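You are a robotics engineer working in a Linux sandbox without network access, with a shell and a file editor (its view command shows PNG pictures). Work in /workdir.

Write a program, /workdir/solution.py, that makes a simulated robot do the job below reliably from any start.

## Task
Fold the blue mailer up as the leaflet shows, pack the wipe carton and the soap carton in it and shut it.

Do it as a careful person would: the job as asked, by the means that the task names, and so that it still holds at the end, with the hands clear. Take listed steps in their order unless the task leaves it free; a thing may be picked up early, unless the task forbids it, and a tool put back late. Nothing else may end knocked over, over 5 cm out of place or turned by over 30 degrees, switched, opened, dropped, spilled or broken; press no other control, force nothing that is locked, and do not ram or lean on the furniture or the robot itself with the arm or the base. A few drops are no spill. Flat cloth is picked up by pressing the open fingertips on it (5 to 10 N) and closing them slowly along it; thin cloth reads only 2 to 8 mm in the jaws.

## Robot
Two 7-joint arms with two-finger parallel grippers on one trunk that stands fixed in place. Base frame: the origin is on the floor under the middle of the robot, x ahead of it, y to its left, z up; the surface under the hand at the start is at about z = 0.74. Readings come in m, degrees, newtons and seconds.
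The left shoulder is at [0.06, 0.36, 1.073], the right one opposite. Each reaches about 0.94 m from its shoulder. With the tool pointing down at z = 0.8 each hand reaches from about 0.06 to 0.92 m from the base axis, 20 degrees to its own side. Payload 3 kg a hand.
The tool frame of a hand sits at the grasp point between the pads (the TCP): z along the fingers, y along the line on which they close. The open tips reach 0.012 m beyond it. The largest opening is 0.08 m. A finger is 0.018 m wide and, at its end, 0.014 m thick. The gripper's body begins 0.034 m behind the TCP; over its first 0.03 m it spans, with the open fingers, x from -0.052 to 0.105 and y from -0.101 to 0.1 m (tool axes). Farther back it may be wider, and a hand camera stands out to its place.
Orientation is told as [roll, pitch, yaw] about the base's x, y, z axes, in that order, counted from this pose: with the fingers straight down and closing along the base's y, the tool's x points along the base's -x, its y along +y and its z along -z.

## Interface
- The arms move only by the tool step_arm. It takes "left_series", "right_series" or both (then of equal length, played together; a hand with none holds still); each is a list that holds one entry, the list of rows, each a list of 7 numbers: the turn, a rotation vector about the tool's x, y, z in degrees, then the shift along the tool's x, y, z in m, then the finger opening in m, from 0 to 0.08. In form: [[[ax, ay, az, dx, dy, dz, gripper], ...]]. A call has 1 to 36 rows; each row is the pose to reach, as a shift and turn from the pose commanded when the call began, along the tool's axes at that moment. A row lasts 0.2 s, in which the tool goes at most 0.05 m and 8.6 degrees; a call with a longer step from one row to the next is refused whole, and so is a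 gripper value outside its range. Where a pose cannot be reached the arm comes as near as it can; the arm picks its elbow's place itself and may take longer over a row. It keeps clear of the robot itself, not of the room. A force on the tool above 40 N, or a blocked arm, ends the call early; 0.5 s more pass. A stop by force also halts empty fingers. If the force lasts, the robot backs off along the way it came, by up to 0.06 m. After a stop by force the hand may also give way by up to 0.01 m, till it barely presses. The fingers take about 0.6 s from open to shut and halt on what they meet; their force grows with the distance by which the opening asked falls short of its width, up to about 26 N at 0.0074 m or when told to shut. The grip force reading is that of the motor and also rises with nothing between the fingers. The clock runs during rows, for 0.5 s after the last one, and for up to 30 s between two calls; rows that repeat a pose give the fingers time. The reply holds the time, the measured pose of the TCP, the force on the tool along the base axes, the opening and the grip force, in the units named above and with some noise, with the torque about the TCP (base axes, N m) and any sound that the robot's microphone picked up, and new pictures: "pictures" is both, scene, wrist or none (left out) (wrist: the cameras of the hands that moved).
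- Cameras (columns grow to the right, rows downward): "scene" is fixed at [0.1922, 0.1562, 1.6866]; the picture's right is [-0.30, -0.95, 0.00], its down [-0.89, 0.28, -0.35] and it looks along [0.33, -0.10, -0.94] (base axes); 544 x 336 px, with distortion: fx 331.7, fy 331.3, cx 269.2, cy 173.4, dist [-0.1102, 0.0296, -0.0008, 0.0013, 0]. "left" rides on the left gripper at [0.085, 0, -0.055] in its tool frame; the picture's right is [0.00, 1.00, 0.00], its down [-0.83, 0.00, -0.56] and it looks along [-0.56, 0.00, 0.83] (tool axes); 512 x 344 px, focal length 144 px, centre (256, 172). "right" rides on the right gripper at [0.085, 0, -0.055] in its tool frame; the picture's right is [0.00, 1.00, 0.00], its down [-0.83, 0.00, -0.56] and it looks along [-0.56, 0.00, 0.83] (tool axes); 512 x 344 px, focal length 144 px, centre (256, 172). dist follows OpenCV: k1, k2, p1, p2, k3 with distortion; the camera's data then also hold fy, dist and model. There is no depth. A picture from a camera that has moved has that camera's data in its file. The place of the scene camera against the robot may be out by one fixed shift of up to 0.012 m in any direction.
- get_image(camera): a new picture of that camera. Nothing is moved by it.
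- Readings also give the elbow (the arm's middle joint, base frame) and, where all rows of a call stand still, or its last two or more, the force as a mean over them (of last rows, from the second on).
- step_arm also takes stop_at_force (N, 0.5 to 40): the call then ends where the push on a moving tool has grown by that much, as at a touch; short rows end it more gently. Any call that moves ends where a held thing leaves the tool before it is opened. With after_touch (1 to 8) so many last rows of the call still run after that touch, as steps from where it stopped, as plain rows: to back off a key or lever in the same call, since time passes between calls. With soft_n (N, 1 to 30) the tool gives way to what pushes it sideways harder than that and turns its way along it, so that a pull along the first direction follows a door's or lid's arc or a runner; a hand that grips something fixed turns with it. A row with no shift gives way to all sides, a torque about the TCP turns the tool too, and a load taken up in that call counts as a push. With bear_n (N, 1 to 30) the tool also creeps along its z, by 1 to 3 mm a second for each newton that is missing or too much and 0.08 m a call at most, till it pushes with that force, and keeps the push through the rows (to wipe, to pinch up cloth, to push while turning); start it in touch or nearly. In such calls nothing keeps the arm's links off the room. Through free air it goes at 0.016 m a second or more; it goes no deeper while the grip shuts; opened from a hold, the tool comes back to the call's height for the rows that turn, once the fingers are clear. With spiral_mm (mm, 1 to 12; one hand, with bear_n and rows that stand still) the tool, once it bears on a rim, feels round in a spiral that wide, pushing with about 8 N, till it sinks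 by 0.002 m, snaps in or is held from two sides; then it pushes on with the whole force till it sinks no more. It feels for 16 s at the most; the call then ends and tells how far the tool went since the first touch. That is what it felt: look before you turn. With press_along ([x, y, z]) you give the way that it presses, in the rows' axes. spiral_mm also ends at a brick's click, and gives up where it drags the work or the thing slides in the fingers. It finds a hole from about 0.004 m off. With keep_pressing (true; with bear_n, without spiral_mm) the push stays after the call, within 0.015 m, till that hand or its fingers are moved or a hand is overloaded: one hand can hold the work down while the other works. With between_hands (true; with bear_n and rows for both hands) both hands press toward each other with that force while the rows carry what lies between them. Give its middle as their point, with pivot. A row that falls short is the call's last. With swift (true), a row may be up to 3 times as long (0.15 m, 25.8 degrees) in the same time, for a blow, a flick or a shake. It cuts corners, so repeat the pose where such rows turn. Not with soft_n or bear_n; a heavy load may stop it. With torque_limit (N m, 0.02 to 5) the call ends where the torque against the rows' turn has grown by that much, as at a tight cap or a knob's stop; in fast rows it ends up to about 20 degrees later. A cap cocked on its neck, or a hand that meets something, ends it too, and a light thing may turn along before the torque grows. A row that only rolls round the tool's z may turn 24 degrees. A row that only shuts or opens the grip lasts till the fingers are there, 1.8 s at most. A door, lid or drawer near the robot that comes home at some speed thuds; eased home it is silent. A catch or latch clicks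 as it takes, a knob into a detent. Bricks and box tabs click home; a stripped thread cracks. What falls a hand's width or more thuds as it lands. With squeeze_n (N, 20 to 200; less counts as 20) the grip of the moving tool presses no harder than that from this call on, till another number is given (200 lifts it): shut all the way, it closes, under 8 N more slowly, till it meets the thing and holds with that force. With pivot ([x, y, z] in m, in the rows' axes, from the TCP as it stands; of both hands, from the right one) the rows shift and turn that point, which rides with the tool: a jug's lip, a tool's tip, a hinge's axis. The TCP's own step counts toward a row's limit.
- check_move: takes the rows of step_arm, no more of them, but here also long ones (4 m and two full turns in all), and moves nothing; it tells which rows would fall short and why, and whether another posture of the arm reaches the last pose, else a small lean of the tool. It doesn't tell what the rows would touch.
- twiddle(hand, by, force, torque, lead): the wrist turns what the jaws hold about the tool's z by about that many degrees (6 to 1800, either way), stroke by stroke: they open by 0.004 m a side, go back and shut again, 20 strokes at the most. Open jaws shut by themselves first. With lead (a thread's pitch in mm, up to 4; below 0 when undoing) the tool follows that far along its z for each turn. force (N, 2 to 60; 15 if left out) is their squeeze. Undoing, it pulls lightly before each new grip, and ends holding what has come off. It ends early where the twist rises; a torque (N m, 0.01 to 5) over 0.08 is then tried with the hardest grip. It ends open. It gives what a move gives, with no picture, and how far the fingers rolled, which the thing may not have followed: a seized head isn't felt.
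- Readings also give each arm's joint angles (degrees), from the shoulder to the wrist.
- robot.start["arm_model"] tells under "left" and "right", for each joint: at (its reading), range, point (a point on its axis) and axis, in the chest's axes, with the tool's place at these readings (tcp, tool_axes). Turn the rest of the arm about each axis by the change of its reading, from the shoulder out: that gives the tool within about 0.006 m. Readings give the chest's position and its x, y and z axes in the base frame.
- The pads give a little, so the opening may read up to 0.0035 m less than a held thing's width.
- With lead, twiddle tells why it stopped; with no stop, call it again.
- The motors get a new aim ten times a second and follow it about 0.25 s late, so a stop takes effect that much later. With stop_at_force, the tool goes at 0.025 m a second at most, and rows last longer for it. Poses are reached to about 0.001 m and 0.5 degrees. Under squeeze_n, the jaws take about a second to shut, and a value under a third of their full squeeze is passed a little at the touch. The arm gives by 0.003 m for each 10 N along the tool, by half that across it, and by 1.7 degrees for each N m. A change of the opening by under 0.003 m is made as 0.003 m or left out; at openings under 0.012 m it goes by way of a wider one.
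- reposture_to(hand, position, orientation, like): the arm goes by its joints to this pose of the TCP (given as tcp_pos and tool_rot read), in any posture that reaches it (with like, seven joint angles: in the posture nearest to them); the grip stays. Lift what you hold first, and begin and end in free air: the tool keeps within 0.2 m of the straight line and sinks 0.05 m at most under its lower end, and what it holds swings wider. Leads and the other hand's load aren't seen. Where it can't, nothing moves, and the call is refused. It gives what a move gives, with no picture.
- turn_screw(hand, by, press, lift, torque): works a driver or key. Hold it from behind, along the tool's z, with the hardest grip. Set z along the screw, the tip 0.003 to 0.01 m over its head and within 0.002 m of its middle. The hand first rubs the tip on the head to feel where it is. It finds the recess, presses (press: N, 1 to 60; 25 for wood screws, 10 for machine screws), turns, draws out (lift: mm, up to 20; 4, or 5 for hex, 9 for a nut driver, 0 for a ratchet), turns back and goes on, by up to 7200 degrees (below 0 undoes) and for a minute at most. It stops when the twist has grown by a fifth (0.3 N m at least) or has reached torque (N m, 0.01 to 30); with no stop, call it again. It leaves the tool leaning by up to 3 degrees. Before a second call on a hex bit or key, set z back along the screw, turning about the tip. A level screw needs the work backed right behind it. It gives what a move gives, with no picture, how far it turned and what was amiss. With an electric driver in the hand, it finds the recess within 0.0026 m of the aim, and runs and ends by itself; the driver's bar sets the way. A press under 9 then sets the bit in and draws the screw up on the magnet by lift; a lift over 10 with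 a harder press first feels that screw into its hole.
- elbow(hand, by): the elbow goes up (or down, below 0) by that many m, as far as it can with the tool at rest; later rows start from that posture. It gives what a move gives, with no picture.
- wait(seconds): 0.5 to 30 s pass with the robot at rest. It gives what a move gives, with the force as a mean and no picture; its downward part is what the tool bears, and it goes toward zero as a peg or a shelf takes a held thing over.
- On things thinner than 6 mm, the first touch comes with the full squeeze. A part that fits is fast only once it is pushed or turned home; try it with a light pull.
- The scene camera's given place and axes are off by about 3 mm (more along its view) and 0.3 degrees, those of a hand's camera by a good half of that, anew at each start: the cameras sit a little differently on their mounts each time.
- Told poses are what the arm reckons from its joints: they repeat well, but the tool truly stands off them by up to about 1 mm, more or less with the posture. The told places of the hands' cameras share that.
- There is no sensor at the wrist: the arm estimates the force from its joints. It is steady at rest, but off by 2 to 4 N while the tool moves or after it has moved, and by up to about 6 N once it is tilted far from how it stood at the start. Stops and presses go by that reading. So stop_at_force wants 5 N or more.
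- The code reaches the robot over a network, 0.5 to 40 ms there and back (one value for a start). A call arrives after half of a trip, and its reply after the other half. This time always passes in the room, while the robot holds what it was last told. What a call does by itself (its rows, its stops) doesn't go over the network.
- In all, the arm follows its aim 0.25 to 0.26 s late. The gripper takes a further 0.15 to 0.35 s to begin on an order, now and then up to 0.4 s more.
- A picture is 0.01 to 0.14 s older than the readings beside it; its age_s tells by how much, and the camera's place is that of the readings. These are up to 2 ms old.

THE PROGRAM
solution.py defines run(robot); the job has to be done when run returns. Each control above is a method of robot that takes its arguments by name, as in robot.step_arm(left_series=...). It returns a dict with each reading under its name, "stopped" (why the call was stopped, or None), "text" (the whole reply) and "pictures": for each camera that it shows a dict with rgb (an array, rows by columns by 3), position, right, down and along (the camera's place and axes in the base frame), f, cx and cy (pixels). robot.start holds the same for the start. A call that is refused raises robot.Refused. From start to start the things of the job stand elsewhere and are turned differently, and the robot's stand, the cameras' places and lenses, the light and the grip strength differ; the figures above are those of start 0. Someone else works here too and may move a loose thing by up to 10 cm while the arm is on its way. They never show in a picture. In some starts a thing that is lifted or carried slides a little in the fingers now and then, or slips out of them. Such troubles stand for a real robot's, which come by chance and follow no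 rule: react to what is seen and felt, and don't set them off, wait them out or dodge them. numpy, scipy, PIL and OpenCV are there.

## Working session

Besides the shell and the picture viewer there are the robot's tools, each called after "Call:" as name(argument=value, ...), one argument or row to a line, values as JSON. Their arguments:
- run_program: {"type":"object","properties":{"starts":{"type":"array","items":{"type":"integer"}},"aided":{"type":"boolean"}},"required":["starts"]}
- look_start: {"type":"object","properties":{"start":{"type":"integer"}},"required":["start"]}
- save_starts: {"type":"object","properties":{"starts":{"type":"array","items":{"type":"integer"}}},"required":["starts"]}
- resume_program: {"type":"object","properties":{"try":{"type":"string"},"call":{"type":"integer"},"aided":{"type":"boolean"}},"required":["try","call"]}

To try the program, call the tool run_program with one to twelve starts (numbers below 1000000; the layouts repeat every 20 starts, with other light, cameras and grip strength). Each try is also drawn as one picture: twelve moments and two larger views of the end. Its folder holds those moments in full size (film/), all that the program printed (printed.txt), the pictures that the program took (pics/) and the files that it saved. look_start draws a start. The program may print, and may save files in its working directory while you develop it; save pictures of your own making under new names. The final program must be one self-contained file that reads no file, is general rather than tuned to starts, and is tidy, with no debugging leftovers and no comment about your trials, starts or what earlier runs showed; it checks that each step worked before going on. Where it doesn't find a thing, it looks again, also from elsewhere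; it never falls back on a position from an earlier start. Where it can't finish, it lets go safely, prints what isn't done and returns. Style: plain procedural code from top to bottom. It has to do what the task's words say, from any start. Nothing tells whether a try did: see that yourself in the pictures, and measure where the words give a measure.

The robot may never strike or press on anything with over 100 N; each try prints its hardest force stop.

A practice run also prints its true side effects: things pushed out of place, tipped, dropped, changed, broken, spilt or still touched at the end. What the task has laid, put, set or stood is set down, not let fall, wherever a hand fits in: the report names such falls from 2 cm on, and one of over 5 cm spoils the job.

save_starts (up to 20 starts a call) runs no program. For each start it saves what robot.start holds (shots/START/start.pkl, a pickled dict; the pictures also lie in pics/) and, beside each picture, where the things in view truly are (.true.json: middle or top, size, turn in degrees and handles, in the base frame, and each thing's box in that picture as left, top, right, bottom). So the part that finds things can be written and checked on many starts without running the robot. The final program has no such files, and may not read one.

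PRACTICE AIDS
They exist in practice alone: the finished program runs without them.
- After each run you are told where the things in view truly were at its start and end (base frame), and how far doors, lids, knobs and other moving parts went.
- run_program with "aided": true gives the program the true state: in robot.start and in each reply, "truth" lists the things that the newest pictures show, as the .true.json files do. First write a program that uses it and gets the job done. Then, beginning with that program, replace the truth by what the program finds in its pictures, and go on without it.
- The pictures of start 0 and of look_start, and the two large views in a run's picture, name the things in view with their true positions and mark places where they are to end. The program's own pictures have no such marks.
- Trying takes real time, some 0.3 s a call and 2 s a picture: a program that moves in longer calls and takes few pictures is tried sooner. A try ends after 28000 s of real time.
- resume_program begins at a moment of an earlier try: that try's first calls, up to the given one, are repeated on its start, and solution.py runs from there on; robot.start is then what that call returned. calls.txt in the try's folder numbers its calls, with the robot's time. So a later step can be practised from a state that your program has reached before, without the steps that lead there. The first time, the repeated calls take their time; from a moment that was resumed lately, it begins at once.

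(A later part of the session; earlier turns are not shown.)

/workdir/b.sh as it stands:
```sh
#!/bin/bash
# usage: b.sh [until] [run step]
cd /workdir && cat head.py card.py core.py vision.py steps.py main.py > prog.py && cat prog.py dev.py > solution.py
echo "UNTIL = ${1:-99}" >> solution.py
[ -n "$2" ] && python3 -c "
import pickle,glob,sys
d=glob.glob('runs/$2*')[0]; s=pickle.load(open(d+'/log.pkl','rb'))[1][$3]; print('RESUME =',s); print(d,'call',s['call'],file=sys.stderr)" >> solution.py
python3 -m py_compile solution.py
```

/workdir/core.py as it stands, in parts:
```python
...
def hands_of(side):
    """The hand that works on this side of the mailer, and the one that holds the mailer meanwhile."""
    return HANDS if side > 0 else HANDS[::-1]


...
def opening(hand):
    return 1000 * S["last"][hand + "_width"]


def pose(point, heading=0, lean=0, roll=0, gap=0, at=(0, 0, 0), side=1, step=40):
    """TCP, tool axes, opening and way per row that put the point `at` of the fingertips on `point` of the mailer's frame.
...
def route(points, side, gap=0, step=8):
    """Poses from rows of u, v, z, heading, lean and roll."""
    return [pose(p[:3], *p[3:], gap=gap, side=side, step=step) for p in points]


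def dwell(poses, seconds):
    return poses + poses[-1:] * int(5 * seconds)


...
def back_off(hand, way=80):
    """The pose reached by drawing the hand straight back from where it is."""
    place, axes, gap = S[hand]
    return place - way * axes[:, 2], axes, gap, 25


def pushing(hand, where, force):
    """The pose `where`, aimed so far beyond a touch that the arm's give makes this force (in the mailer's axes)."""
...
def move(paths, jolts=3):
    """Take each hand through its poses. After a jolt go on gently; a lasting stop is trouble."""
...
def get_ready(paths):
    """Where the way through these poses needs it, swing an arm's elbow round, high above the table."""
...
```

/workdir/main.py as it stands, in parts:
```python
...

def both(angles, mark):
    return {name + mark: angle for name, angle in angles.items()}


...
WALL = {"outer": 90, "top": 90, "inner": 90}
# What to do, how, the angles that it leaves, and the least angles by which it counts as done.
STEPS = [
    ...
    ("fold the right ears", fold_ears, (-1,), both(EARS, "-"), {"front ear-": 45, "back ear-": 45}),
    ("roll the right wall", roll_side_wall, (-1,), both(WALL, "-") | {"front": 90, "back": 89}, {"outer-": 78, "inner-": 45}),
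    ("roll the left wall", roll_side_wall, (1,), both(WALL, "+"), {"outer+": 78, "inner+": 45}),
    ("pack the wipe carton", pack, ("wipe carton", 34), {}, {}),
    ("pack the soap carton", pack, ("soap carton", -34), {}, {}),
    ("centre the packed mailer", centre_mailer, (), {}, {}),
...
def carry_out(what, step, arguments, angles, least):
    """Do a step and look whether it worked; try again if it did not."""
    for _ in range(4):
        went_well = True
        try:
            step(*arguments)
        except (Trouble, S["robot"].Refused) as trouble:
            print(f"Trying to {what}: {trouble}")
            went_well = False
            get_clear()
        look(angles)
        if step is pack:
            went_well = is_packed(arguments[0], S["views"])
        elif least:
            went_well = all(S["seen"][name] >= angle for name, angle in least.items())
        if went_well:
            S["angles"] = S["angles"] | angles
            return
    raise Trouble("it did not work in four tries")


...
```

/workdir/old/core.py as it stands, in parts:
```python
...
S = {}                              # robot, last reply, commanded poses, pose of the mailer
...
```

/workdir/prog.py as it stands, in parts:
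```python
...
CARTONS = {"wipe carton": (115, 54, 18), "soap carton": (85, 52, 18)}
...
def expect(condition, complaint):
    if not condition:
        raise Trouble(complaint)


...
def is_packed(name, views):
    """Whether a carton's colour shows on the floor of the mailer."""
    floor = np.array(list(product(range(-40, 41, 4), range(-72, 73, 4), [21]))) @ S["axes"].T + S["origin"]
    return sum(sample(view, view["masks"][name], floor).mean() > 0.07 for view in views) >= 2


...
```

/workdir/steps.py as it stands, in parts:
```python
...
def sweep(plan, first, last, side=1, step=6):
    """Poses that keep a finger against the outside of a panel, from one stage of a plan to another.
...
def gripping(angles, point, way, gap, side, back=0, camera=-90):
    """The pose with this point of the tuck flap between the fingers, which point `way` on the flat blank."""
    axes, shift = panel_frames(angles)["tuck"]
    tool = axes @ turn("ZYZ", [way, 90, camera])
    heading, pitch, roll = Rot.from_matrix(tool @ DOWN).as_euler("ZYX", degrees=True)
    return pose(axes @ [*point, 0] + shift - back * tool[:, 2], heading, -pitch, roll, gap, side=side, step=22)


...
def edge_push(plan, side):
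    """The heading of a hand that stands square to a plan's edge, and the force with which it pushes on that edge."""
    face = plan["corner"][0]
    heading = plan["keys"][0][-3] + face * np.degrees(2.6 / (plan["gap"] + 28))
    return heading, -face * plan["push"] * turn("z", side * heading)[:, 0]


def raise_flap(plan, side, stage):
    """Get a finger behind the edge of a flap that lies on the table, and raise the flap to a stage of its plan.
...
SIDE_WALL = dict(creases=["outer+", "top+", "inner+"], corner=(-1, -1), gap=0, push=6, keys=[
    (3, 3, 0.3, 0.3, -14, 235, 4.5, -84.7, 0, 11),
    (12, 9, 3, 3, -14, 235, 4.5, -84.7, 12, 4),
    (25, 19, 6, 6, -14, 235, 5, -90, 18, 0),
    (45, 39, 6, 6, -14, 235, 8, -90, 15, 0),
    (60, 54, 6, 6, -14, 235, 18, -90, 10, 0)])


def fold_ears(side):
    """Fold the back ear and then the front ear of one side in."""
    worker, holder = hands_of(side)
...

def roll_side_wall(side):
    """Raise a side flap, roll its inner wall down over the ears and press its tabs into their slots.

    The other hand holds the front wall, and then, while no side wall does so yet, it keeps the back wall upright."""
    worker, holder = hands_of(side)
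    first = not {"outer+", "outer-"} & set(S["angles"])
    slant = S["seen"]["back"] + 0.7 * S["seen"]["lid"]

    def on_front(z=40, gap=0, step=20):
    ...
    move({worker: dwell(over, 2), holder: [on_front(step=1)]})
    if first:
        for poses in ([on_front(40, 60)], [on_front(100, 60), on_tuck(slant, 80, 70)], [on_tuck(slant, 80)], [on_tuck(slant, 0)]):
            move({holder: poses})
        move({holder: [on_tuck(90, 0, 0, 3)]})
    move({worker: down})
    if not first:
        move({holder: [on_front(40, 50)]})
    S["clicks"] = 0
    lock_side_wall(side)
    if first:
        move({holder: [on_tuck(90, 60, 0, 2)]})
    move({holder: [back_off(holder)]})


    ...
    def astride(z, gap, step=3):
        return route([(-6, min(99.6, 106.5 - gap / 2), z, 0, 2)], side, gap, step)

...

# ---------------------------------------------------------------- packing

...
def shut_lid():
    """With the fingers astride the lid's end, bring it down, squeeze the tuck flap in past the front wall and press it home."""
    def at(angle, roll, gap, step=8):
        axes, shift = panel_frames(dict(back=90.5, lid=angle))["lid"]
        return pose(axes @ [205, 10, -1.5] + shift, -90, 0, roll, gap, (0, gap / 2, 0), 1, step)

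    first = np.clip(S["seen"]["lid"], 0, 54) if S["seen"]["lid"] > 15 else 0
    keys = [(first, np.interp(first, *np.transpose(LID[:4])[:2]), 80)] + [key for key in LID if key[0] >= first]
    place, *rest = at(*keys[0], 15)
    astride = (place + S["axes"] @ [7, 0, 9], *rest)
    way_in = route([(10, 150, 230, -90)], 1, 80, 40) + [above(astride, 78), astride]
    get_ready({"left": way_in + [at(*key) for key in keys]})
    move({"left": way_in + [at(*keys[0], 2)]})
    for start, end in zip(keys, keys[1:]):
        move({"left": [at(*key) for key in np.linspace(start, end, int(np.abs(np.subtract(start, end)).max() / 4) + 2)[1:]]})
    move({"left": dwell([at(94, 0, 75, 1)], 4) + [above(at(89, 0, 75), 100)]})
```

```bash
cd /workdir && python3 lg.py 048_start14 113 185 row rwt riw low lwt liw fw bw box
```

```text
114 side_wall:736 L-65,58,39 e-0.8,-0.4,-0.6 F-0,-2,1 w60 row=0.1 rwt=-0.5 riw=0.5 low=0.0 lwt=-0.2 liw=0.4 fw=77.4 bw=71.8 box -0,0,1 -0 t0 
115 side_wall:737 L-65,58,40 e-0.7,-0.2,-0.2 F-0,-1,1 w3 row=0.1 rwt=-0.5 riw=0.5 low=0.0 lwt=-0.2 liw=0.4 fw=90.0 bw=69.8 box -0,1,1 1 t0 
116 side_wall:739 L-65,58,40 e0.2,0.2,3.3 F-1,0,9 w3 row=0.1 rwt=-0.5 riw=0.5 low=0.0 lwt=-0.2 liw=0.4 fw=89.9 bw=69.8 box -0,1,2 1 t0 
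117 aise_flap:550 R1,-253,3 e-0.0,0.1,-0.0 F-1,2,1 w0 row=0.1 rwt=-0.5 riw=0.5 low=0.0 lwt=-0.2 liw=0.4 fw=89.9 bw=69.8 box -0,1,1 1 t0 
118 el_height:499 R1,-253,1 e-0.3,-0.3,2.2 F-1,0,7 w0 row=0.1 rwt=-0.5 riw=0.5 low=0.0 lwt=-0.2 liw=0.4 fw=89.9 bw=69.8 box -0,1,2 1 t0 
119 aise_flap:552 R1,-247,1 e0.2,0.2,0.0 F-0,2,1 w0 row=0.1 rwt=-0.5 riw=0.5 low=0.0 lwt=-0.2 liw=0.4 fw=89.9 bw=69.8 box -0,1,2 1 t0 
120 aise_flap:555 R0,-245,1 e-0.4,0.1,0.1 F0,1,0 w0 row=0.1 rwt=-0.5 riw=0.5 low=0.0 lwt=-0.2 liw=0.4 fw=89.9 bw=69.8 box -0,1,1 1 t0 
121 aise_flap:555 R1,-244,1 e-0.1,-0.2,0.0 F-1,2,1 w0 row=0.1 rwt=-0.5 riw=0.5 low=0.0 lwt=-0.2 liw=0.4 fw=89.9 bw=69.8 box -0,1,1 1 t0 
122 aise_flap:555 R1,-243,1 e-0.3,-0.5,0.1 F-1,2,1 w0 row=0.1 rwt=-0.5 riw=0.5 low=0.0 lwt=-0.2 liw=0.4 fw=89.9 bw=69.8 box -0,1,1 1 t0 
123 aise_flap:555 R1,-242,1 e0.1,-1.1,0.0 F-1,-4,2 w0 row=0.0 rwt=-0.5 riw=0.4 low=0.0 lwt=-0.2 liw=0.4 fw=89.9 bw=69.8 box -0,1,1 1 t0 
124 aise_flap:555 R1,-242,1 e0.3,-2.2,0.0 F-1,-4,2 w0 row=0.0 rwt=-0.5 riw=0.4 low=0.0 lwt=-0.2 liw=0.4 fw=89.9 bw=69.8 box -0,1,1 1 t0 
125 aise_flap:562 R1,-245,1 e0.4,-2.5,-0.2 F-1,-4,2 w0 row=0.0 rwt=-0.5 riw=0.4 low=0.0 lwt=-0.2 liw=0.4 fw=89.9 bw=69.8 box -0,-2,1 1 t0 
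126 aise_flap:563 R2,-244,4 e0.6,-1.6,-0.1 F-0,-5,1 w0 row=1.6 rwt=1.2 riw=1.0 low=0.0 lwt=-0.2 liw=0.4 fw=90.1 bw=69.8 box 0,-1,1 1 t0 
127 aise_flap:564 R1,-244,6 e-0.3,-1.1,-0.2 F0,-5,1 w0 row=2.1 rwt=1.4 riw=1.2 low=0.0 lwt=-0.2 liw=0.4 fw=90.1 bw=69.8 box 0,-1,1 1 t0 
128 aise_flap:567 R5,-177,96 e-0.8,0.0,1.0 F-2,-2,5 w0 row=43.1 rwt=18.1 riw=14.6 low=0.0 lwt=-0.2 liw=0.4 fw=89.5 bw=69.8 box 1,-1,1 1 t0 
129 side_wall:741 L-64,59,40 e0.3,0.7,-0.2 F-0,1,1 w3 R-6,-99,96 e-0.2,-0.2,0.0 F-1,-1,1 w24 row=90.4 rwt=32.4 riw=13.4 low=0.1 lwt=-0.2 liw=0.4 fw=89.9 bw=69.7 box 1,3,2 1 t0 
130 side_wall:744 L-64,58,40 e-0.3,-0.4,0.1 F-1,-2,1 w60 row=90.4 rwt=32.0 riw=11.7 low=0.0 lwt=-0.2 liw=0.4 fw=89.8 bw=69.7 box 1,4,1 1 t0 
131 side_wall:744 L144,100,262 e-0.6,-0.7,-0.3 F0,-1,1 w80 row=90.4 rwt=32.1 riw=10.5 low=0.0 lwt=-0.2 liw=0.4 fw=88.9 bw=67.0 box 1,5,1 1 t0 
132 side_wall:744 L128,59,208 e0.1,-0.9,0.1 F0,-2,2 w80 row=90.4 rwt=32.2 riw=10.4 low=0.0 lwt=-0.2 liw=0.4 fw=88.9 bw=67.0 box 1,5,1 1 t0 
133 side_wall:744 L128,60,208 e0.3,-0.4,0.3 F1,-2,1 w3 row=90.4 rwt=32.2 riw=10.4 low=0.0 lwt=-0.2 liw=0.4 fw=88.9 bw=73.1 box 1,5,1 1 t0 
134 side_wall:745 L55,60,217 e0.3,-0.0,0.3 F1,-2,-1 w3 row=90.4 rwt=31.9 riw=9.8 low=0.0 lwt=-0.2 liw=0.4 fw=88.0 bw=89.8 box 1,6,2 -0 t0 
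135 side_wall:746 R-6,-88,27 e-0.0,0.7,0.9 F-1,2,3 w44 row=90.1 rwt=98.2 riw=49.3 low=0.0 lwt=-0.2 liw=0.4 fw=85.8 bw=90.9 box 2,6,1 -0 t0 
136 side_wall:763 R-6,-96,29 e0.0,3.0,2.5 F-1,10,6 w20 row=89.0 rwt=87.6 riw=77.6 low=0.0 lwt=-0.2 liw=0.4 fw=85.4 bw=90.9 box 2,-2,4 1 t1 
137 side_wall:765 R-6,-96,29 e0.0,2.9,2.5 F-1,9,6 w20 row=89.0 rwt=87.2 riw=78.1 low=0.0 lwt=-0.2 liw=0.4 fw=85.4 bw=90.9 box 2,-2,4 1 t1 
138 side_wall:766 R-5,-95,24 e0.8,4.6,11.0 F-0,7,28 w19 row=89.0 rwt=85.2 riw=81.0 low=0.0 lwt=-0.2 liw=0.4 fw=85.1 bw=90.8 box 2,1,1 1 t0 
139 side_wall:767 R-6,-98,28 e-0.5,1.6,2.4 F-0,7,4 w13 row=89.4 rwt=72.2 riw=101.1 low=0.0 lwt=-0.2 liw=0.4 fw=85.0 bw=90.6 box 1,0,4 1 t1 
140 side_wall:765 R-6,-94,26 e-0.3,0.3,0.0 F-0,-0,1 w24 row=89.5 rwt=71.8 riw=102.0 low=0.0 lwt=-0.2 liw=0.4 fw=85.0 bw=90.6 box 1,3,3 -0 t1 
141 side_wall:766 R-6,-93,22 e0.1,1.5,9.0 F-3,-3,26 w24 row=89.4 rwt=73.1 riw=100.2 low=0.0 lwt=-0.2 liw=0.4 fw=84.7 bw=90.6 box 1,5,1 1 t0 
142 side_wall:767 R-6,-94,26 e-0.3,0.2,0.2 F-1,2,-0 w24 row=89.4 rwt=72.6 riw=100.5 low=0.0 lwt=-0.2 liw=0.4 fw=84.7 bw=90.5 box 0,6,2 -0 t0 
143 side_wall:768 R-7,-95,110 e-1.0,-0.4,0.0 F-3,2,0 w24 row=89.4 rwt=72.6 riw=100.4 low=0.0 lwt=-0.2 liw=0.4 fw=84.6 bw=90.5 box 0,6,2 -0 t0 
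144 side_wall:752 L57,60,217 e-0.4,-0.3,-0.0 F-1,-2,-0 w60 row=89.4 rwt=72.6 riw=100.4 low=0.0 lwt=-0.2 liw=0.4 fw=84.6 bw=90.5 box 0,6,1 -0 t0 
145 side_wall:753 L53,105,283 e-0.2,-0.4,-0.2 F-2,-3,0 w60 row=89.4 rwt=72.6 riw=100.4 low=0.0 lwt=-0.2 liw=0.4 fw=84.6 bw=90.5 box 0,6,1 -0 t0 
146 park:188 L-20,250,160 e0.4,0.3,-0.1 F-0,1,0 w80 R-21,-250,160 e-0.5,0.3,0.3 F-0,1,0 w80 row=89.4 rwt=72.6 riw=100.4 low=0.7 lwt=-0.2 liw=0.4 fw=84.6 bw=90.5 box 0,6,1 -0 t0 
150 side_wall:736 R-64,-58,40 e-0.0,0.1,-0.1 F-0,2,2 w60 row=89.4 rwt=72.6 riw=100.4 low=0.7 lwt=-0.2 liw=0.4 fw=84.6 bw=90.5 box 0,1,1 -0 t0 
151 side_wall:737 R-64,-58,40 e0.1,-0.2,-0.0 F0,2,1 w3 row=85.4 rwt=61.9 riw=74.4 low=0.7 lwt=-0.2 liw=0.4 fw=90.0 bw=86.1 box -1,1,2 1 t0 
152 side_wall:739 R-64,-58,40 e0.6,-0.4,3.4 F2,2,9 w3 row=85.4 rwt=61.9 riw=74.5 low=0.7 lwt=-0.2 liw=0.4 fw=89.9 bw=86.0 box -1,1,2 1 t0 
153 aise_flap:550 L1,253,3 e-0.4,-0.4,-0.3 F-0,-1,1 w0 row=85.5 rwt=62.0 riw=74.6 low=0.4 lwt=-0.2 liw=0.4 fw=89.8 bw=86.0 box -1,1,2 1 t0 
154 el_height:499 L1,253,1 e-0.3,-0.1,2.4 F-1,1,5 w0 row=85.5 rwt=62.1 riw=74.6 low=0.4 lwt=-0.2 liw=0.4 fw=89.7 bw=86.0 box -1,1,2 1 t0 
155 aise_flap:552 L1,247,1 e0.2,-0.4,-0.2 F-2,1,-2 w0 row=85.5 rwt=62.2 riw=74.6 low=0.4 lwt=-0.2 liw=0.4 fw=89.7 bw=86.0 box -1,1,2 1 t0 
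156 aise_flap:555 L1,246,1 e-0.1,0.1,-0.1 F-2,1,0 w0 row=85.5 rwt=62.2 riw=74.6 low=0.4 lwt=-0.2 liw=0.4 fw=89.7 bw=86.0 box -1,1,2 1 t0 
157 aise_flap:555 L1,245,1 e0.4,0.5,0.0 F-2,3,-0 w0 row=85.5 rwt=62.2 riw=74.6 low=0.4 lwt=-0.2 liw=0.4 fw=89.7 bw=86.0 box -1,1,1 1 t0 
158 aise_flap:555 L1,244,1 e0.3,1.5,-0.1 F1,6,-0 w0 row=85.5 rwt=62.3 riw=74.6 low=0.4 lwt=-0.2 liw=0.4 fw=89.7 bw=86.0 box -1,1,2 1 t0 
159 aise_flap:555 L2,243,1 e0.9,2.2,-0.3 F-0,9,0 w0 row=85.5 rwt=62.3 riw=74.6 low=0.3 lwt=-0.1 liw=0.4 fw=89.7 bw=86.0 box -1,-0,1 -0 t0 
160 aise_flap:562 L2,245,1 e0.8,2.3,0.2 F0,8,-1 w0 row=85.5 rwt=62.3 riw=74.6 low=0.6 lwt=0.1 liw=0.4 fw=89.7 bw=85.9 box -1,2,1 -0 t0 
161 aise_flap:563 L2,244,5 e0.9,1.5,0.6 F-1,5,-2 w0 row=85.5 rwt=62.4 riw=74.5 low=1.8 lwt=2.0 liw=1.8 fw=89.8 bw=85.9 box -1,1,1 -0 t0 
162 aise_flap:564 L2,244,6 e0.6,1.3,-0.2 F1,3,-0 w0 row=85.5 rwt=62.4 riw=74.5 low=2.3 lwt=2.0 liw=1.8 fw=89.8 bw=85.9 box -1,1,1 -0 t0 
163 aise_flap:567 L5,177,96 e-0.6,0.4,0.8 F-1,2,0 w0 row=85.5 rwt=62.6 riw=74.3 low=33.8 lwt=35.0 liw=13.4 fw=89.3 bw=85.9 box 0,2,1 -0 t0 
164 side_wall:741 L-6,96,96 e-0.4,-0.3,0.3 F-1,-1,4 w25 R-64,-58,40 e0.1,0.4,-0.3 F-0,2,-0 w3 row=85.5 rwt=62.5 riw=74.3 low=78.4 lwt=57.5 liw=11.6 fw=89.4 bw=85.9 box 1,-0,2 -0 t0 
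165 side_wall:746 L-7,86,26 e-0.5,-0.5,0.5 F-1,-1,1 w44 row=85.5 rwt=62.7 riw=74.2 low=88.7 lwt=97.9 liw=42.3 fw=89.6 bw=86.0 box 0,1,2 -0 t0 
166 side_wall:748 R-64,-58,40 e-0.4,0.5,-0.1 F-1,3,-0 w50 row=85.4 rwt=62.0 riw=74.2 low=88.6 lwt=97.9 liw=41.6 fw=88.8 bw=86.0 box 6,3,1 4 t0 
167 side_wall:763 L-6,99,28 e0.1,-0.7,1.6 F1,-5,2 w17 row=85.5 rwt=59.5 riw=78.1 low=89.6 lwt=80.4 liw=87.3 fw=86.8 bw=85.7 box 3,3,2 2 t0 
168 side_wall:765 L-6,99,28 e0.1,-0.6,1.6 F1,-5,2 w17 row=85.5 rwt=59.5 riw=78.1 low=89.7 lwt=79.9 liw=87.9 fw=86.8 bw=85.7 box 3,3,2 2 t0 
169 side_wall:766 L-5,98,28 e0.6,-0.9,15.0 F1,-4,3 w13 row=85.3 rwt=60.3 riw=75.8 low=89.7 lwt=72.1 liw=100.9 fw=86.4 bw=85.5 box 2,1,2 2 t0 
170 side_wall:766 L-5,98,22 e0.7,-1.4,9.5 F-1,0,28 w14 R-64,-58,40 e0.1,-0.0,0.0 F-0,2,2 w50 row=85.3 rwt=60.5 riw=75.6 low=90.3 lwt=70.8 liw=102.6 fw=86.2 bw=85.5 box 2,1,1 2 t0 
171 side_wall:767 L-7,99,25 e-0.5,-0.2,-1.3 F-0,-3,-1 w11 row=85.3 rwt=60.1 riw=76.0 low=89.8 lwt=69.5 liw=108.5 fw=86.1 bw=85.4 box 0,1,3 1 t1 
172 side_wall:765 L-6,94,25 e-0.2,-0.3,-1.3 F-1,2,-0 w24 row=85.0 rwt=60.5 riw=73.8 low=89.8 lwt=69.6 liw=108.4 fw=86.1 bw=85.4 box 1,-2,1 1 t0 
173 side_wall:766 L-6,93,22 e-0.1,-1.6,9.3 F-2,5,28 w24 row=84.8 rwt=60.3 riw=73.5 low=90.4 lwt=69.5 liw=108.4 fw=85.9 bw=85.4 box 1,-3,1 1 t0 
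174 side_wall:767 L-6,95,25 e0.0,-0.0,-0.9 F-1,-2,-2 w24 row=84.8 rwt=60.4 riw=73.1 low=89.8 lwt=69.8 liw=108.0 fw=85.9 bw=85.4 box 1,-3,1 1 t0 
175 side_wall:768 L-6,94,109 e-0.5,-0.4,-1.1 F0,-1,-0 w24 row=84.6 rwt=60.7 riw=72.1 low=89.8 lwt=69.8 liw=108.0 fw=85.9 bw=85.4 box 1,-4,1 1 t0 
176 side_wall:753 R-64,-84,115 e0.2,-1.0,-0.9 F-1,3,-1 w50 row=51.8 rwt=56.0 riw=58.9 low=89.8 lwt=69.8 liw=107.9 fw=85.9 bw=85.4 box 0,-7,1 2 t0 
177 park:188 L-20,249,161 e0.4,-0.6,0.6 F0,-2,-1 w80 R-20,-250,160 e0.3,-0.3,-0.3 F-2,2,0 w80 row=51.8 rwt=56.0 riw=58.9 low=89.8 lwt=69.8 liw=107.9 fw=85.9 bw=85.4 box 0,-7,1 2 t0 
181 get_ready:267 L-20,248,310 e0.2,-1.7,0.1 F-1,-1,-1 w80 row=51.8 rwt=56.0 riw=58.9 low=89.8 lwt=69.8 liw=107.9 fw=85.9 bw=85.3 box 0,-1,1 -0 t0 
182 get_ready:268 row=51.8 rwt=56.0 riw=58.9 low=89.8 lwt=69.8 liw=107.9 fw=85.9 bw=85.3 box 0,-1,1 -0 t0 
183 get_ready:270 L-20,251,160 e-0.4,1.0,0.2 F-1,-1,-0 w80 row=51.8 rwt=56.0 riw=58.9 low=89.8 lwt=69.8 liw=107.9 fw=85.9 bw=85.3 box 0,-1,1 -0 t0 
184 pack:824 L310,275,130 e-0.3,-0.4,-0.1 F-1,-1,1 w80 row=51.8 rwt=56.0 riw=58.9 low=89.8 lwt=69.8 liw=107.9 fw=85.9 bw=85.3 box 0,-1,1 -0 t0 
185 pack:826 L310,222,110 e0.1,0.4,0.0 F0,-0,0 w80 row=51.8 rwt=56.0 riw=58.9 low=89.8 lwt=69.8 liw=107.9 fw=85.9 bw=85.3 box 0,-1,1 -0 t0 
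```

```bash
cd /workdir && ls runs | tail -14; for r in 041 042; do echo == $r; cat runs/${r}*/printed.txt | cut -c1-220 | tail -32; done
```

```text
036_start2
037_start2
038_start2
039_start2
040_start2
041_start2
042_start2
043_start2
044_start2
045_start2
046_start2
047_start2
048_start12
048_start14
== 041
21 R [  -7.2 -100.2   22. ] e [ 0.8 -0.7  1. ] F [ 1 -1  3] w30.4 row=89.7 rwt=74.8 riw=104.4 fw=89.7 bw=83.7
19 R [ -7.2 -99.5  21.7] e [0.8 0.  2.7] F [ 0 -2  8] w30.4 row=90.1 rwt=76.8 riw=102.3 fw=89.7 bw=83.8
!! heard: click, click
17 R [ -7.2 -99.   21.4] e [0.8 0.5 4.4] F [-1 -1 11] w30.4 row=90.4 rwt=79.5 riw=99.8 fw=89.7 bw=86.9
15 R [ -7.5 -98.8  21. ] e [0.5 0.7 6. ] F [ 0  0 17] w30.4 row=90.4 rwt=79.8 riw=99.5 fw=89.7 bw=87.4
13 R [ -7.4 -98.5  20.1] e [0.6 1.  7.1] F [ 0 -2 21] w30.4 row=90.4 rwt=87.5 riw=92.9 fw=89.7 bw=87.5
11 R [ -7.4 -98.4  20. ] e [0.6 1.1 9. ] F [ 0 -3 24] w30.4 row=90.4 rwt=88.4 riw=92.0 fw=89.7 bw=87.5
held R [ -7.4 -98.4  20. ] e [0.6 1.1 9. ] F [ 0 -2 24] w30.4 row=90.4 rwt=88.4 riw=92.0 fw=89.7 bw=87.5
up R [ -7.4 -99.4  25.8] e [ 0.6  0.1 -0.2] F [2 0 0] w30.4 row=89.6 rwt=87.3 riw=92.0 fw=89.7 bw=87.7
free R [   1.1 -251.   158.4] e [ 1.1 -1.1 -1.6] F [2 0 0] w80.0 row=89.6 rwt=87.3 riw=92.0 fw=89.7 bw=87.7 box [0 0 1] 1.0 0
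== 042
raised R [   1.3 -244.6    4.7] e [-0.  -2.   0.2] F [ 1 -5  0] w0.0 row=1.8 rwt=0.9 riw=0.7 box [ 0 -1  2] 0.0 0
up R [ -5.6 -97.7  95.8] e [ 0.3 -0.5 -0.2] F [1 0 2] w25.1 row=75.9 rwt=60.9 riw=10.8 bw=71.2 box [2 2 2] 1.0 0
upright L [ 54.6  60.4 216.4] e [ 0.1  0.3 -0.7] F [1 3 0] w2.7 fw=79.9 bw=90.9 l=2.7 tf=2.3 box [3 4 2] 0.0 0
down R [ -5.9 -84.4  30.8] e [0.1 2.5 4.8] F [-1  7 10] w45.0 row=86.9 rwt=49.8 riw=89.8 rbe=89.3 rfe=88.7 fw=81.3 bw=88.8 box [-2  2  2] 2.0 0
9 R [ -6.1 -99.   25.5] e [-0.1  0.6 -0.5] F [ 1  1 -1] w9.5 row=90.3 rwt=61.6 riw=117.7 fw=82.8 bw=88.9
20 R [ -5.4 -98.7  23. ] e [0.6 0.9 3. ] F [1 4 7] w9.3 row=90.2 rwt=63.9 riw=115.8 fw=83.1 bw=89.0
18 R [ -5.4 -98.7  22.7] e [0.6 0.9 4.7] F [ 1  3 12] w9.3 row=90.1 rwt=67.1 riw=112.8 fw=83.2 bw=89.0
16 R [ -5.7 -98.6  22.2] e [0.3 1.  6.2] F [ 0  2 18] w9.7 row=90.0 rwt=70.9 riw=108.9 fw=83.4 bw=89.1
14 R [ -5.9 -98.6  21.4] e [0.1 1.1 7.4] F [ 0  0 20] w9.9 row=89.8 rwt=76.8 riw=103.0 fw=83.8 bw=89.1
!! heard: click, click
11 R [ -5.9 -98.5  20.9] e [0.1 1.1 9.9] F [-1  0 27] w10.1 row=89.6 rwt=80.9 riw=98.9 fw=87.5 bw=89.1
free row=89.6 rwt=80.3 riw=99.0 fw=87.6 bw=89.2 box [-1  4  1] 0.0 0
raised L [  2.9 244.7   4.6] e [1.6 2.1 0. ] F [2 4 0] w0.0 low=1.9 lwt=1.0 liw=0.8 box [-1  1  2] 0.0 0
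up L [-6.2 98.5 96.5] e [-0.3  0.5  0.5] F [-1  2  2] w24.9 low=77.2 lwt=57.6 liw=11.2 bw=89.2 box [ 1 -1  2] 0.0 0
down L [-6.3 88.6 26.3] e [-0.3  0.6  0.3] F [-2  0  3] w44.3 low=88.7 lwt=98.2 liw=45.3 lbe=89.5 lfe=89.5 fw=89.5 bw=88.5 box [ 0 -1  2] 0.0 0
!! stopped in row 5 (right hand): F at 40 N 
STOPPED L [ -5.5 100.7  28.7] e [0. 0. 0.] F [ 0 -1  0] w9.3 R [-63.6 -57.4  39.7] e [0. 0. 0.] F [3 1 0] w2.9
```

```bash
cd /workdir && python3 lg.py 048_start12 152 168 row rwt riw rfe rbe fw bw box;  python3 lg.py 048_start12 186 200 low lwt liw lfe lbe fw bw box
```

```text
152 aise_flap:564 R2,-244,6 e0.3,-1.5,-0.2 F1,-4,-0 w0 row=2.0 rwt=1.5 riw=1.3 rfe=82.5 rbe=82.2 fw=89.9 bw=70.2 box -0,-1,1 1 t0 
153 aise_flap:567 R6,-177,96 e-0.3,-0.5,1.1 F1,-2,3 w0 row=44.2 rwt=16.4 riw=14.2 rfe=86.0 rbe=82.2 fw=89.5 bw=70.2 box 1,-1,1 1 t0 
154 side_wall:741 L-64,58,40 e0.2,0.5,-0.3 F0,1,-2 w3 R-6,-99,96 e-0.2,-0.7,0.0 F2,-3,1 w24 row=90.4 rwt=32.0 riw=13.3 rfe=90.1 rbe=94.7 fw=89.7 bw=70.2 box 1,3,2 1 t0 
155 side_wall:744 L-64,58,40 e-0.0,0.4,-0.1 F0,-1,-2 w60 row=90.4 rwt=31.5 riw=10.9 rfe=90.0 rbe=94.5 fw=89.7 bw=70.2 box 1,5,1 0 t0 
156 side_wall:744 L138,100,265 e-0.4,-0.1,0.4 F-1,-1,-1 w80 row=90.4 rwt=31.3 riw=10.3 rfe=90.0 rbe=94.8 fw=88.0 bw=68.1 box 1,6,1 0 t0 
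157 side_wall:744 L122,60,209 e-0.3,-0.0,-0.3 F0,1,-1 w80 row=90.4 rwt=31.3 riw=10.3 rfe=90.0 rbe=94.8 fw=88.0 bw=68.1 box 1,6,1 0 t0 
158 side_wall:744 L123,60,209 e-0.2,0.2,-0.1 F1,1,-0 w3 row=90.4 rwt=31.2 riw=10.2 rfe=90.0 rbe=93.3 fw=88.0 bw=74.4 box 1,6,1 0 t0 
159 side_wall:745 L54,60,217 e-0.1,0.2,-0.1 F2,-0,-1 w3 row=90.4 rwt=31.0 riw=9.8 rfe=90.0 rbe=90.0 fw=87.0 bw=90.0 box 1,7,2 0 t0 
160 side_wall:746 R-6,-88,27 e-0.4,0.9,1.1 F1,3,3 w44 row=90.1 rwt=98.4 riw=49.1 rfe=89.7 rbe=89.7 fw=85.8 bw=90.6 box 3,6,2 0 t0 
161 side_wall:763 R-6,-97,29 e-0.2,2.7,2.7 F1,8,6 w19 row=89.0 rwt=83.9 riw=82.8 rfe=89.4 rbe=89.5 fw=84.4 bw=90.7 box 2,-1,4 1 t2 
162 side_wall:765 R-6,-97,29 e-0.2,2.7,2.7 F1,8,6 w19 row=89.0 rwt=83.7 riw=83.2 rfe=89.4 rbe=89.5 fw=84.4 bw=90.7 box 2,-1,4 1 t2 
163 side_wall:766 R-5,-95,23 e0.6,3.9,10.9 F2,6,28 w18 row=89.0 rwt=82.2 riw=85.3 rfe=89.4 rbe=89.5 fw=84.3 bw=90.7 box 2,1,1 1 t0 
164 side_wall:767 R-6,-98,28 e-0.3,1.9,1.7 F2,5,3 w12 row=89.6 rwt=70.4 riw=104.9 rfe=89.5 rbe=89.6 fw=84.1 bw=90.7 box 2,1,3 1 t1 
165 side_wall:765 R-6,-95,26 e0.1,-0.2,0.0 F0,0,-1 w24 row=89.7 rwt=69.7 riw=106.7 rfe=89.5 rbe=89.6 fw=84.1 bw=90.7 box 2,4,3 0 t1 
166 side_wall:766 R-6,-93,22 e-0.2,1.3,9.1 F-1,-2,24 w24 row=90.3 rwt=69.7 riw=106.6 rfe=89.9 rbe=89.9 fw=83.6 bw=90.7 box 2,6,1 0 t0 
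167 side_wall:767 R-6,-94,26 e-0.5,0.3,0.2 F0,1,-2 w24 row=89.7 rwt=69.8 riw=106.4 rfe=89.5 rbe=89.6 fw=83.4 bw=90.7 box 2,6,2 0 t0 
168 side_wall:768 R-6,-95,110 e-0.3,-0.4,-0.2 F2,1,-1 w24 row=89.7 rwt=69.8 riw=106.4 rfe=89.5 rbe=89.6 fw=83.4 bw=90.7 box 2,6,2 0 t0 
186 aise_flap:563 L2,244,5 e0.8,1.7,0.3 F3,6,-1 w0 low=1.9 lwt=1.2 liw=1.0 lfe=82.2 lbe=82.1 fw=89.9 bw=89.6 box 0,1,2 -0 t0 
187 aise_flap:564 L1,244,6 e0.3,1.6,-0.1 F3,4,-0 w0 low=2.3 lwt=1.5 liw=1.3 lfe=82.2 lbe=82.1 fw=89.9 bw=89.5 box 0,1,1 -0 t0 
188 aise_flap:567 L6,177,95 e0.1,0.4,0.2 F-0,2,0 w0 low=33.8 lwt=34.3 liw=13.5 lfe=84.4 lbe=82.7 fw=89.4 bw=88.0 box 2,0,2 -1 t0 
189 side_wall:741 L-6,97,97 e-0.2,-0.1,0.6 F-0,-0,2 w25 R-64,-58,40 e0.2,0.3,0.1 F2,2,1 w3 low=76.2 lwt=61.0 liw=10.2 lfe=88.6 lbe=87.1 fw=89.5 bw=88.0 box 2,-1,2 -1 t0 
190 side_wall:746 L-6,85,64 e-0.3,-2.1,38.2 F0,-1,4 w44 low=86.2 lwt=86.2 liw=12.4 lfe=89.3 lbe=88.9 fw=89.7 bw=83.5 box 1,0,2 -0 t0 
191 side_wall:746 L-7,85,64 e-0.4,-2.6,38.1 F1,-1,2 w44 R-64,-58,40 e-0.1,0.3,0.1 F3,1,2 w3 low=86.5 lwt=86.8 liw=12.3 lfe=89.4 lbe=89.4 fw=89.7 bw=83.6 box 1,0,2 -0 t0 
192 side_wall:746 L-6,83,64 e-0.4,-3.8,38.1 F-0,-0,5 w44 R-64,-58,40 e-0.1,0.1,0.1 F2,2,1 w3 low=87.5 lwt=87.0 liw=10.7 lfe=89.4 lbe=91.0 fw=89.7 bw=83.8 box 1,0,2 -0 t0 
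193 side_wall:746 L-7,85,64 e-0.5,-2.5,37.8 F1,0,6 w44 R-64,-58,40 e-0.1,0.2,0.1 F1,1,1 w3 low=86.7 lwt=88.2 liw=10.6 lfe=89.4 lbe=89.2 fw=89.7 bw=84.0 box 0,0,2 -0 t0 
194 get_clear:193 L-6,85,64 e0.1,0.1,0.1 F0,1,2 w64 R-64,-58,40 e-0.1,0.1,0.2 F1,2,2 w23 low=88.0 lwt=88.0 liw=8.9 lfe=89.3 lbe=90.2 fw=84.8 bw=84.2 box 3,-3,1 2 t0 
195 get_clear:196 L-20,251,279 e0.3,0.7,-1.0 F1,-1,-1 w80 low=48.4 lwt=88.0 liw=2.1 lfe=82.7 lbe=82.6 fw=84.2 bw=84.2 box 3,-6,1 2 t0 
196 get_clear:196 R-21,-250,280 e-0.8,-0.0,0.4 F2,1,-0 w80 low=48.2 lwt=50.5 liw=2.1 lfe=82.6 lbe=82.5 fw=84.2 bw=84.2 box 2,-9,1 3 t0 
197 park:188 L-20,250,159 e0.2,0.4,-0.9 F2,1,1 w80 R-20,-250,161 e0.2,0.3,0.6 F1,2,0 w80 low=48.2 lwt=50.5 liw=2.1 lfe=82.6 lbe=82.5 fw=84.2 bw=84.2 box 2,-9,1 3 t0 
```

```bash
cd /workdir && cp steps.py old/steps_048.py && cp main.py old/main_048.py && python3 - <<'E'
import re
s=open('steps.py').read()
a=s.index('def roll_side_wall(side):'); b=s.index('# ---------------------------------------------------------------- packing')
new='''def astride(side, v, z, roll=0, gap=44, step=8):
    """The pose of fingers that stand astride a side wall, with the tip of the inner one at v and z."""
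    return pose((-6, v, z), 0, 2, roll, gap, (0, -gap / 2, 0), side, step)


def roll_side_wall(side):
    """Raise a side flap, roll its inner wall down over the ears and press its tabs into their slots.

    The other hand holds the front wall, and then, while no side wall does so yet, it keeps the back wall upright."""
    worker, holder = hands_of(side)
    first = not {"outer+", "outer-"} & set(S["angles"])
    raised = min(S["seen"].get("outer+" if side > 0 else "outer-", 0), 60)
    slant = S["seen"]["back"] + 0.7 * S["seen"]["lid"]

    def on_front(z=40, gap=0, step=20):
        return pose((-64, 58, z), -90, 18, 0, gap, side=-side, step=step)

    def on_tuck(wall, gap, back=0, bend=0):
        return gripping(dict(back=wall, lid=bend, tuck=bend), (280, 60), 215, gap, -side, back)

    def take_front():
        move({holder: [on_front(100, 60, 40), on_front(40, 60)]})
        move({holder: [on_front()]})
        expect(1 < opening(holder) < 6, "the front wall is not between the fingers")

    over = route([(0, 150, 103, -45, 3)], side) + [astride(side, *key) for key in between(ROLL_OVER)]
    down = [astride(side, *key) for key in between(ROLL_DOWN)]
    get_ready({worker: (sweep(SIDE_WALL, 3, 60, side) + over + down)[::3], holder: [on_front()]})
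    take_front()
    if raised < 12:
        move({holder: [pushing(holder, on_front(step=1), -0.5 * edge_push(SIDE_WALL, side)[1] - [0, 0, 10])]})
        raise_flap(SIDE_WALL, side, 60)
    else:
        move({worker: route([(0, 265, 110, -90), (0, 265, raised + 15, -90)], side, 0, 30) + sweep(SIDE_WALL, raised, 60, side)})
    move({worker: dwell(over, 1), holder: [on_front(step=1)]})
    if first:
        for poses in ([on_front(40, 60)], [on_front(100, 60), on_tuck(slant, 80, 70)], [on_tuck(slant, 80)], [on_tuck(slant, 0)]):
            move({holder: poses})
        move({holder: [on_tuck(90, 0, 0, 3)]})
    move({worker: down})
    if not first:
        move({holder: [on_front(40, 50)]})
    lock_side_wall(side)
    if first:
        move({holder: [on_tuck(90, 60, 0, 2)]})
    move({holder: [back_off(holder)]})
    if S["clicks"] < 2:
        take_front()
        lock_side_wall(side)
        move({holder: [on_front(40, 50)]})
    move({holder: [back_off(holder)], worker: [back_off(worker)]})


def lock_side_wall(side):
    """Squeeze the doubled wall shut, which drags its tabs over the floor, and press it down with the palm.

    The hand rises as it squeezes, so that the tabs can ride up."""
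    hand = hands_of(side)[0]

    def at(z, width, gap, step=3):
        return (*astride(side, 105 - width, z, 0, width)[:2], gap, step)

    for _ in range(6):
        width = opening(hand)
        move({hand: dwell([at(21.5, width, width + 4)], 0.8)})
        move({hand: dwell([at(22, width, 0)], 0.4) + dwell([at(26, 0.5 * width + 5, 0, 1)], 0.6)})
        if opening(hand) < 10.5:
            break
    for width, gap in ((10.5, 9), (14, 24)):
        move({hand: [at(25, width, gap)]})
        move({hand: dwell([at(12, width, gap, 1)], 1.5)})
        move({hand: [at(25, width, gap)]})


'''
s=s[:a]+new+s[b:]
s=s.replace('''    (60, 54, 6, 6, -14, 235, 18, -90, 10, 0)])
''','''    (60, 54, 6, 6, -14, 235, 18, -90, 10, 0)])
# Rows of the inner fingertip's v and z, the hand's roll and its opening.
ROLL_OVER = [(114, 105, 0, 0), (106, 99, -38, 80), (78, 90, -36, 80), (68, 78, -21, 66)]
ROLL_DOWN = [ROLL_OVER[-1], (66, 72, -20, 43), (63, 51, -8, 44), (62.5, 23, 0, 44), (83, 22, 0, 23)]
''')
s=s.replace('''    for start, end in zip(keys, keys[1:]):
        move({"left": [at(*key) for key in np.linspace(start, end, int(np.abs(np.subtract(start, end)).max() / 4) + 2)[1:]]})
''','''    for pair in zip(keys, keys[1:]):
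        move({"left": [at(*key) for key in between(pair)]})
''')
open('steps.py','w').write(s)
c=open('core.py').read()
c=c.replace('''def dwell(poses, seconds):''','''def between(keys):
    """These rows of numbers, filled in so that none changes by more than 4 from one row to the next."""
    return [keys[0]] + [key for start, end in zip(keys, keys[1:])
                        for key in np.linspace(start, end, int(np.abs(np.subtract(start, end)).max() / 4) + 2)[1:]]


def dwell(poses, seconds):''')
open('core.py','w').write(c)
m=open('main.py').read()
m=m.replace('''{"outer-": 78, "inner-": 45}''','''{"outer-": 78, "clicks": 2}''').replace('''{"outer+": 78, "inner+": 45}''','''{"outer+": 78, "clicks": 2}''')
m=m.replace('''("wipe carton", 34), {}, {})''','''("wipe carton", 34), {}, {"wipe carton": True})''').replace('''("soap carton", -34), {}, {})''','''("soap carton", -34), {}, {"soap carton": True})''')
m=m.replace('''        if step is pack:
            went_well = is_packed(arguments[0], S["views"])
        elif least:
            went_well = all(S["seen"][name] >= angle for name, angle in least.items())
        if went_well:''','''        found = S["seen"] | {"clicks": S["clicks"]} | {name: is_packed(name, S["views"]) for name in CARTONS}
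        if all(found[name] >= value for name, value in least.items()) if least else went_well:''')
m=m.replace('''    for _ in range(4):
        went_well''','''    S["clicks"] = 0
    for _ in range(4):
        went_well''').replace('and the least angles by which it counts as done','and what has to be seen or heard at least')
m=m.replace('def both(','def on_side(').replace('both(','on_side(')
open('main.py','w').write(m)
E
./b.sh 9 048_start14 7; cat sim.py | head -60
```

```text
"""Offline stand-in robot: min-norm IK, used to check postures and clearances on all layouts."""
import numpy as np, pickle, kin, model as M
from scipy.spatial.transform import Rotation as Rot
from scipy.spatial import cKDTree
LAY=pickle.load(open('/workdir/layouts.pkl','rb')); DOWN=np.diag([-1.,1,-1])
RANGE=np.array(kin.AM['left']['range'])
def solve(h,q,pt,Rt,it=3):
    for _ in range(it):
        p,R,P,A=kin.fk(h,q); J=kin.jac(P,A,p)
        e=np.r_[pt-p,Rot.from_matrix(Rt@R.T).as_rotvec()]; W=np.ones(7)
        for _ in range(2):
            d=np.degrees(W*(J.T@np.linalg.solve((J*W)@J.T+1e-5*np.eye(6),e))); d*=min(1,15/max(abs(d).max(),1e-9))
            bad=(q+d<RANGE[:,0])|(q+d>RANGE[:,1])
            if not bad.any(): break
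            W[bad]=0
        q=np.clip(q+d,*RANGE.T)
        if abs(d).max()<0.3: break
    p,R=kin.fk(h,q)[:2]
    return q,max(1000*np.linalg.norm(pt-p),np.degrees(Rot.from_matrix(Rt@R.T).magnitude()))
def links(h,q):
    """spheres (centre mm, radius) on the forearm and wrist"""
    p,R,P,A=kin.fk(h,q); P=P*1000; w=P[4]; z=R[:,2]
    f=A[4]*np.sign(A[4]@(w-P[3])); o=1000*p-z*((1000*p-w)@z); x=(o-w)/np.linalg.norm(o-w); y=np.cross(z,x)*(1 if h=="left" else -1)
    s=[(w+y*k,49) for k in (-15,15,50,82)]+[(o+z*k,45) for k in (-42,-10,25,60,90)]+[((o+w)/2,46)]
    s+=[(w-f*k+y*(88-0.2*k),38) for k in (45,90,135)]+[(w-f*k,57) for k in (190,230,270,320)]+[(P[3],75),(P[2],65),((P[2]+P[1])/2,65)]
    return np.array([c for c,_ in s]),np.array([r for _,r in s],float)
PLATE=-1
HAND=np.vstack([M.PARTS[k][::4] for k in ('body','block','cam')])
class Fake:
    class Refused(Exception): pass
    def __init__(s,n):
        st=pickle.load(open(f'/workdir/shots/{n}/start.pkl','rb')); s.start=st; s.T=LAY[n]; s.tag=''; s.A={}; s.trace=[]
        s.q={h:np.array(st[h+'_joint angles']) for h in ('left','right')}; s.c={h:kin.fk(h,s.q[h])[:2] for h in s.q}; s.g={h:.08 for h in s.q}; s.t=0
    def reply(s):
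        r={'stopped':None,'text':'','t':s.t,'chest position':[0,0,1.073],'chest axes':np.eye(3).tolist()}
        for h in s.q:
            r[h+'_tcp_pos']=s.c[h][0]; r[h+'_tool_rot']=Rot.from_matrix(s.c[h][1]@DOWN).as_euler('xyz',degrees=True); r[h+'_joint angles']=s.q[h]; r[h+'_width']=s.g[h]; r[h+'_ft_force']=np.zeros(3)
        return r
    def step_arm(s,**k):
        rows={h:k[h+'_series'][0] for h in s.q if h+'_series' in k}; c0=dict(s.c)
        for i in range(len(next(iter(rows.values())))):
            err=0
            for h in rows:
                r=rows[h][i]; s.c[h]=(c0[h][0]+c0[h][1]@r[3:6],c0[h][1]@Rot.from_rotvec(r[:3],degrees=True).as_matrix()); s.g[h]=r[6]
                if i==0 or r!=rows[h][i-1]: s.q[h],e=solve(h,s.q[h],*s.c[h]); err=max(err,e)
            s.t+=.2
            if not s.trace or max(abs(s.q[h]-s.trace[-1][1][h]).max() for h in s.q)>1.5 or s.trace[-1][0]!=s.tag: s.trace.append((s.tag,dict(s.q),dict(s.g),s.A,err,s.S['origin'],s.S['axes'],list(s.S['cartons'])))
        s.t+=.5
        return s.reply()
    def reposture_to(s,hand,position,orientation,like=None):
        s.c[hand]=(np.array(position),Rot.from_euler('xyz',orientation,degrees=True).as_matrix()@DOWN)
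        s.q[hand],e=solve(hand,np.array(like,float),*s.c[hand],40)
        if e>2: print('reposture fails',s.tag,hand,np.round(like))
        return s.reply()
    def wait(s,seconds): s.t+=seconds; return s.reply()
    def get_image(s,camera): return {}
    def report(s,origin,axes):
        out={}
        tuck=max((origin+axes@[309,v,0])[0] for v in (-80,80))
        for tag,q,g,A,err,origin,axes,cs in s.trace:runs/048_start14 call 113
```

```bash
cd /workdir && sed -n '108,116p' runs/048_start14/calls.txt | cut -c1-120
```

```text
108 284.3 s step_arm
109 286.5 s step_arm
110 289.4 s step_arm
111 289.4 s get_image
112 289.5 s get_image
113 289.5 s get_image
114 294.4 s step_arm
115 296.0 s step_arm
116 297.3 s step_arm
```

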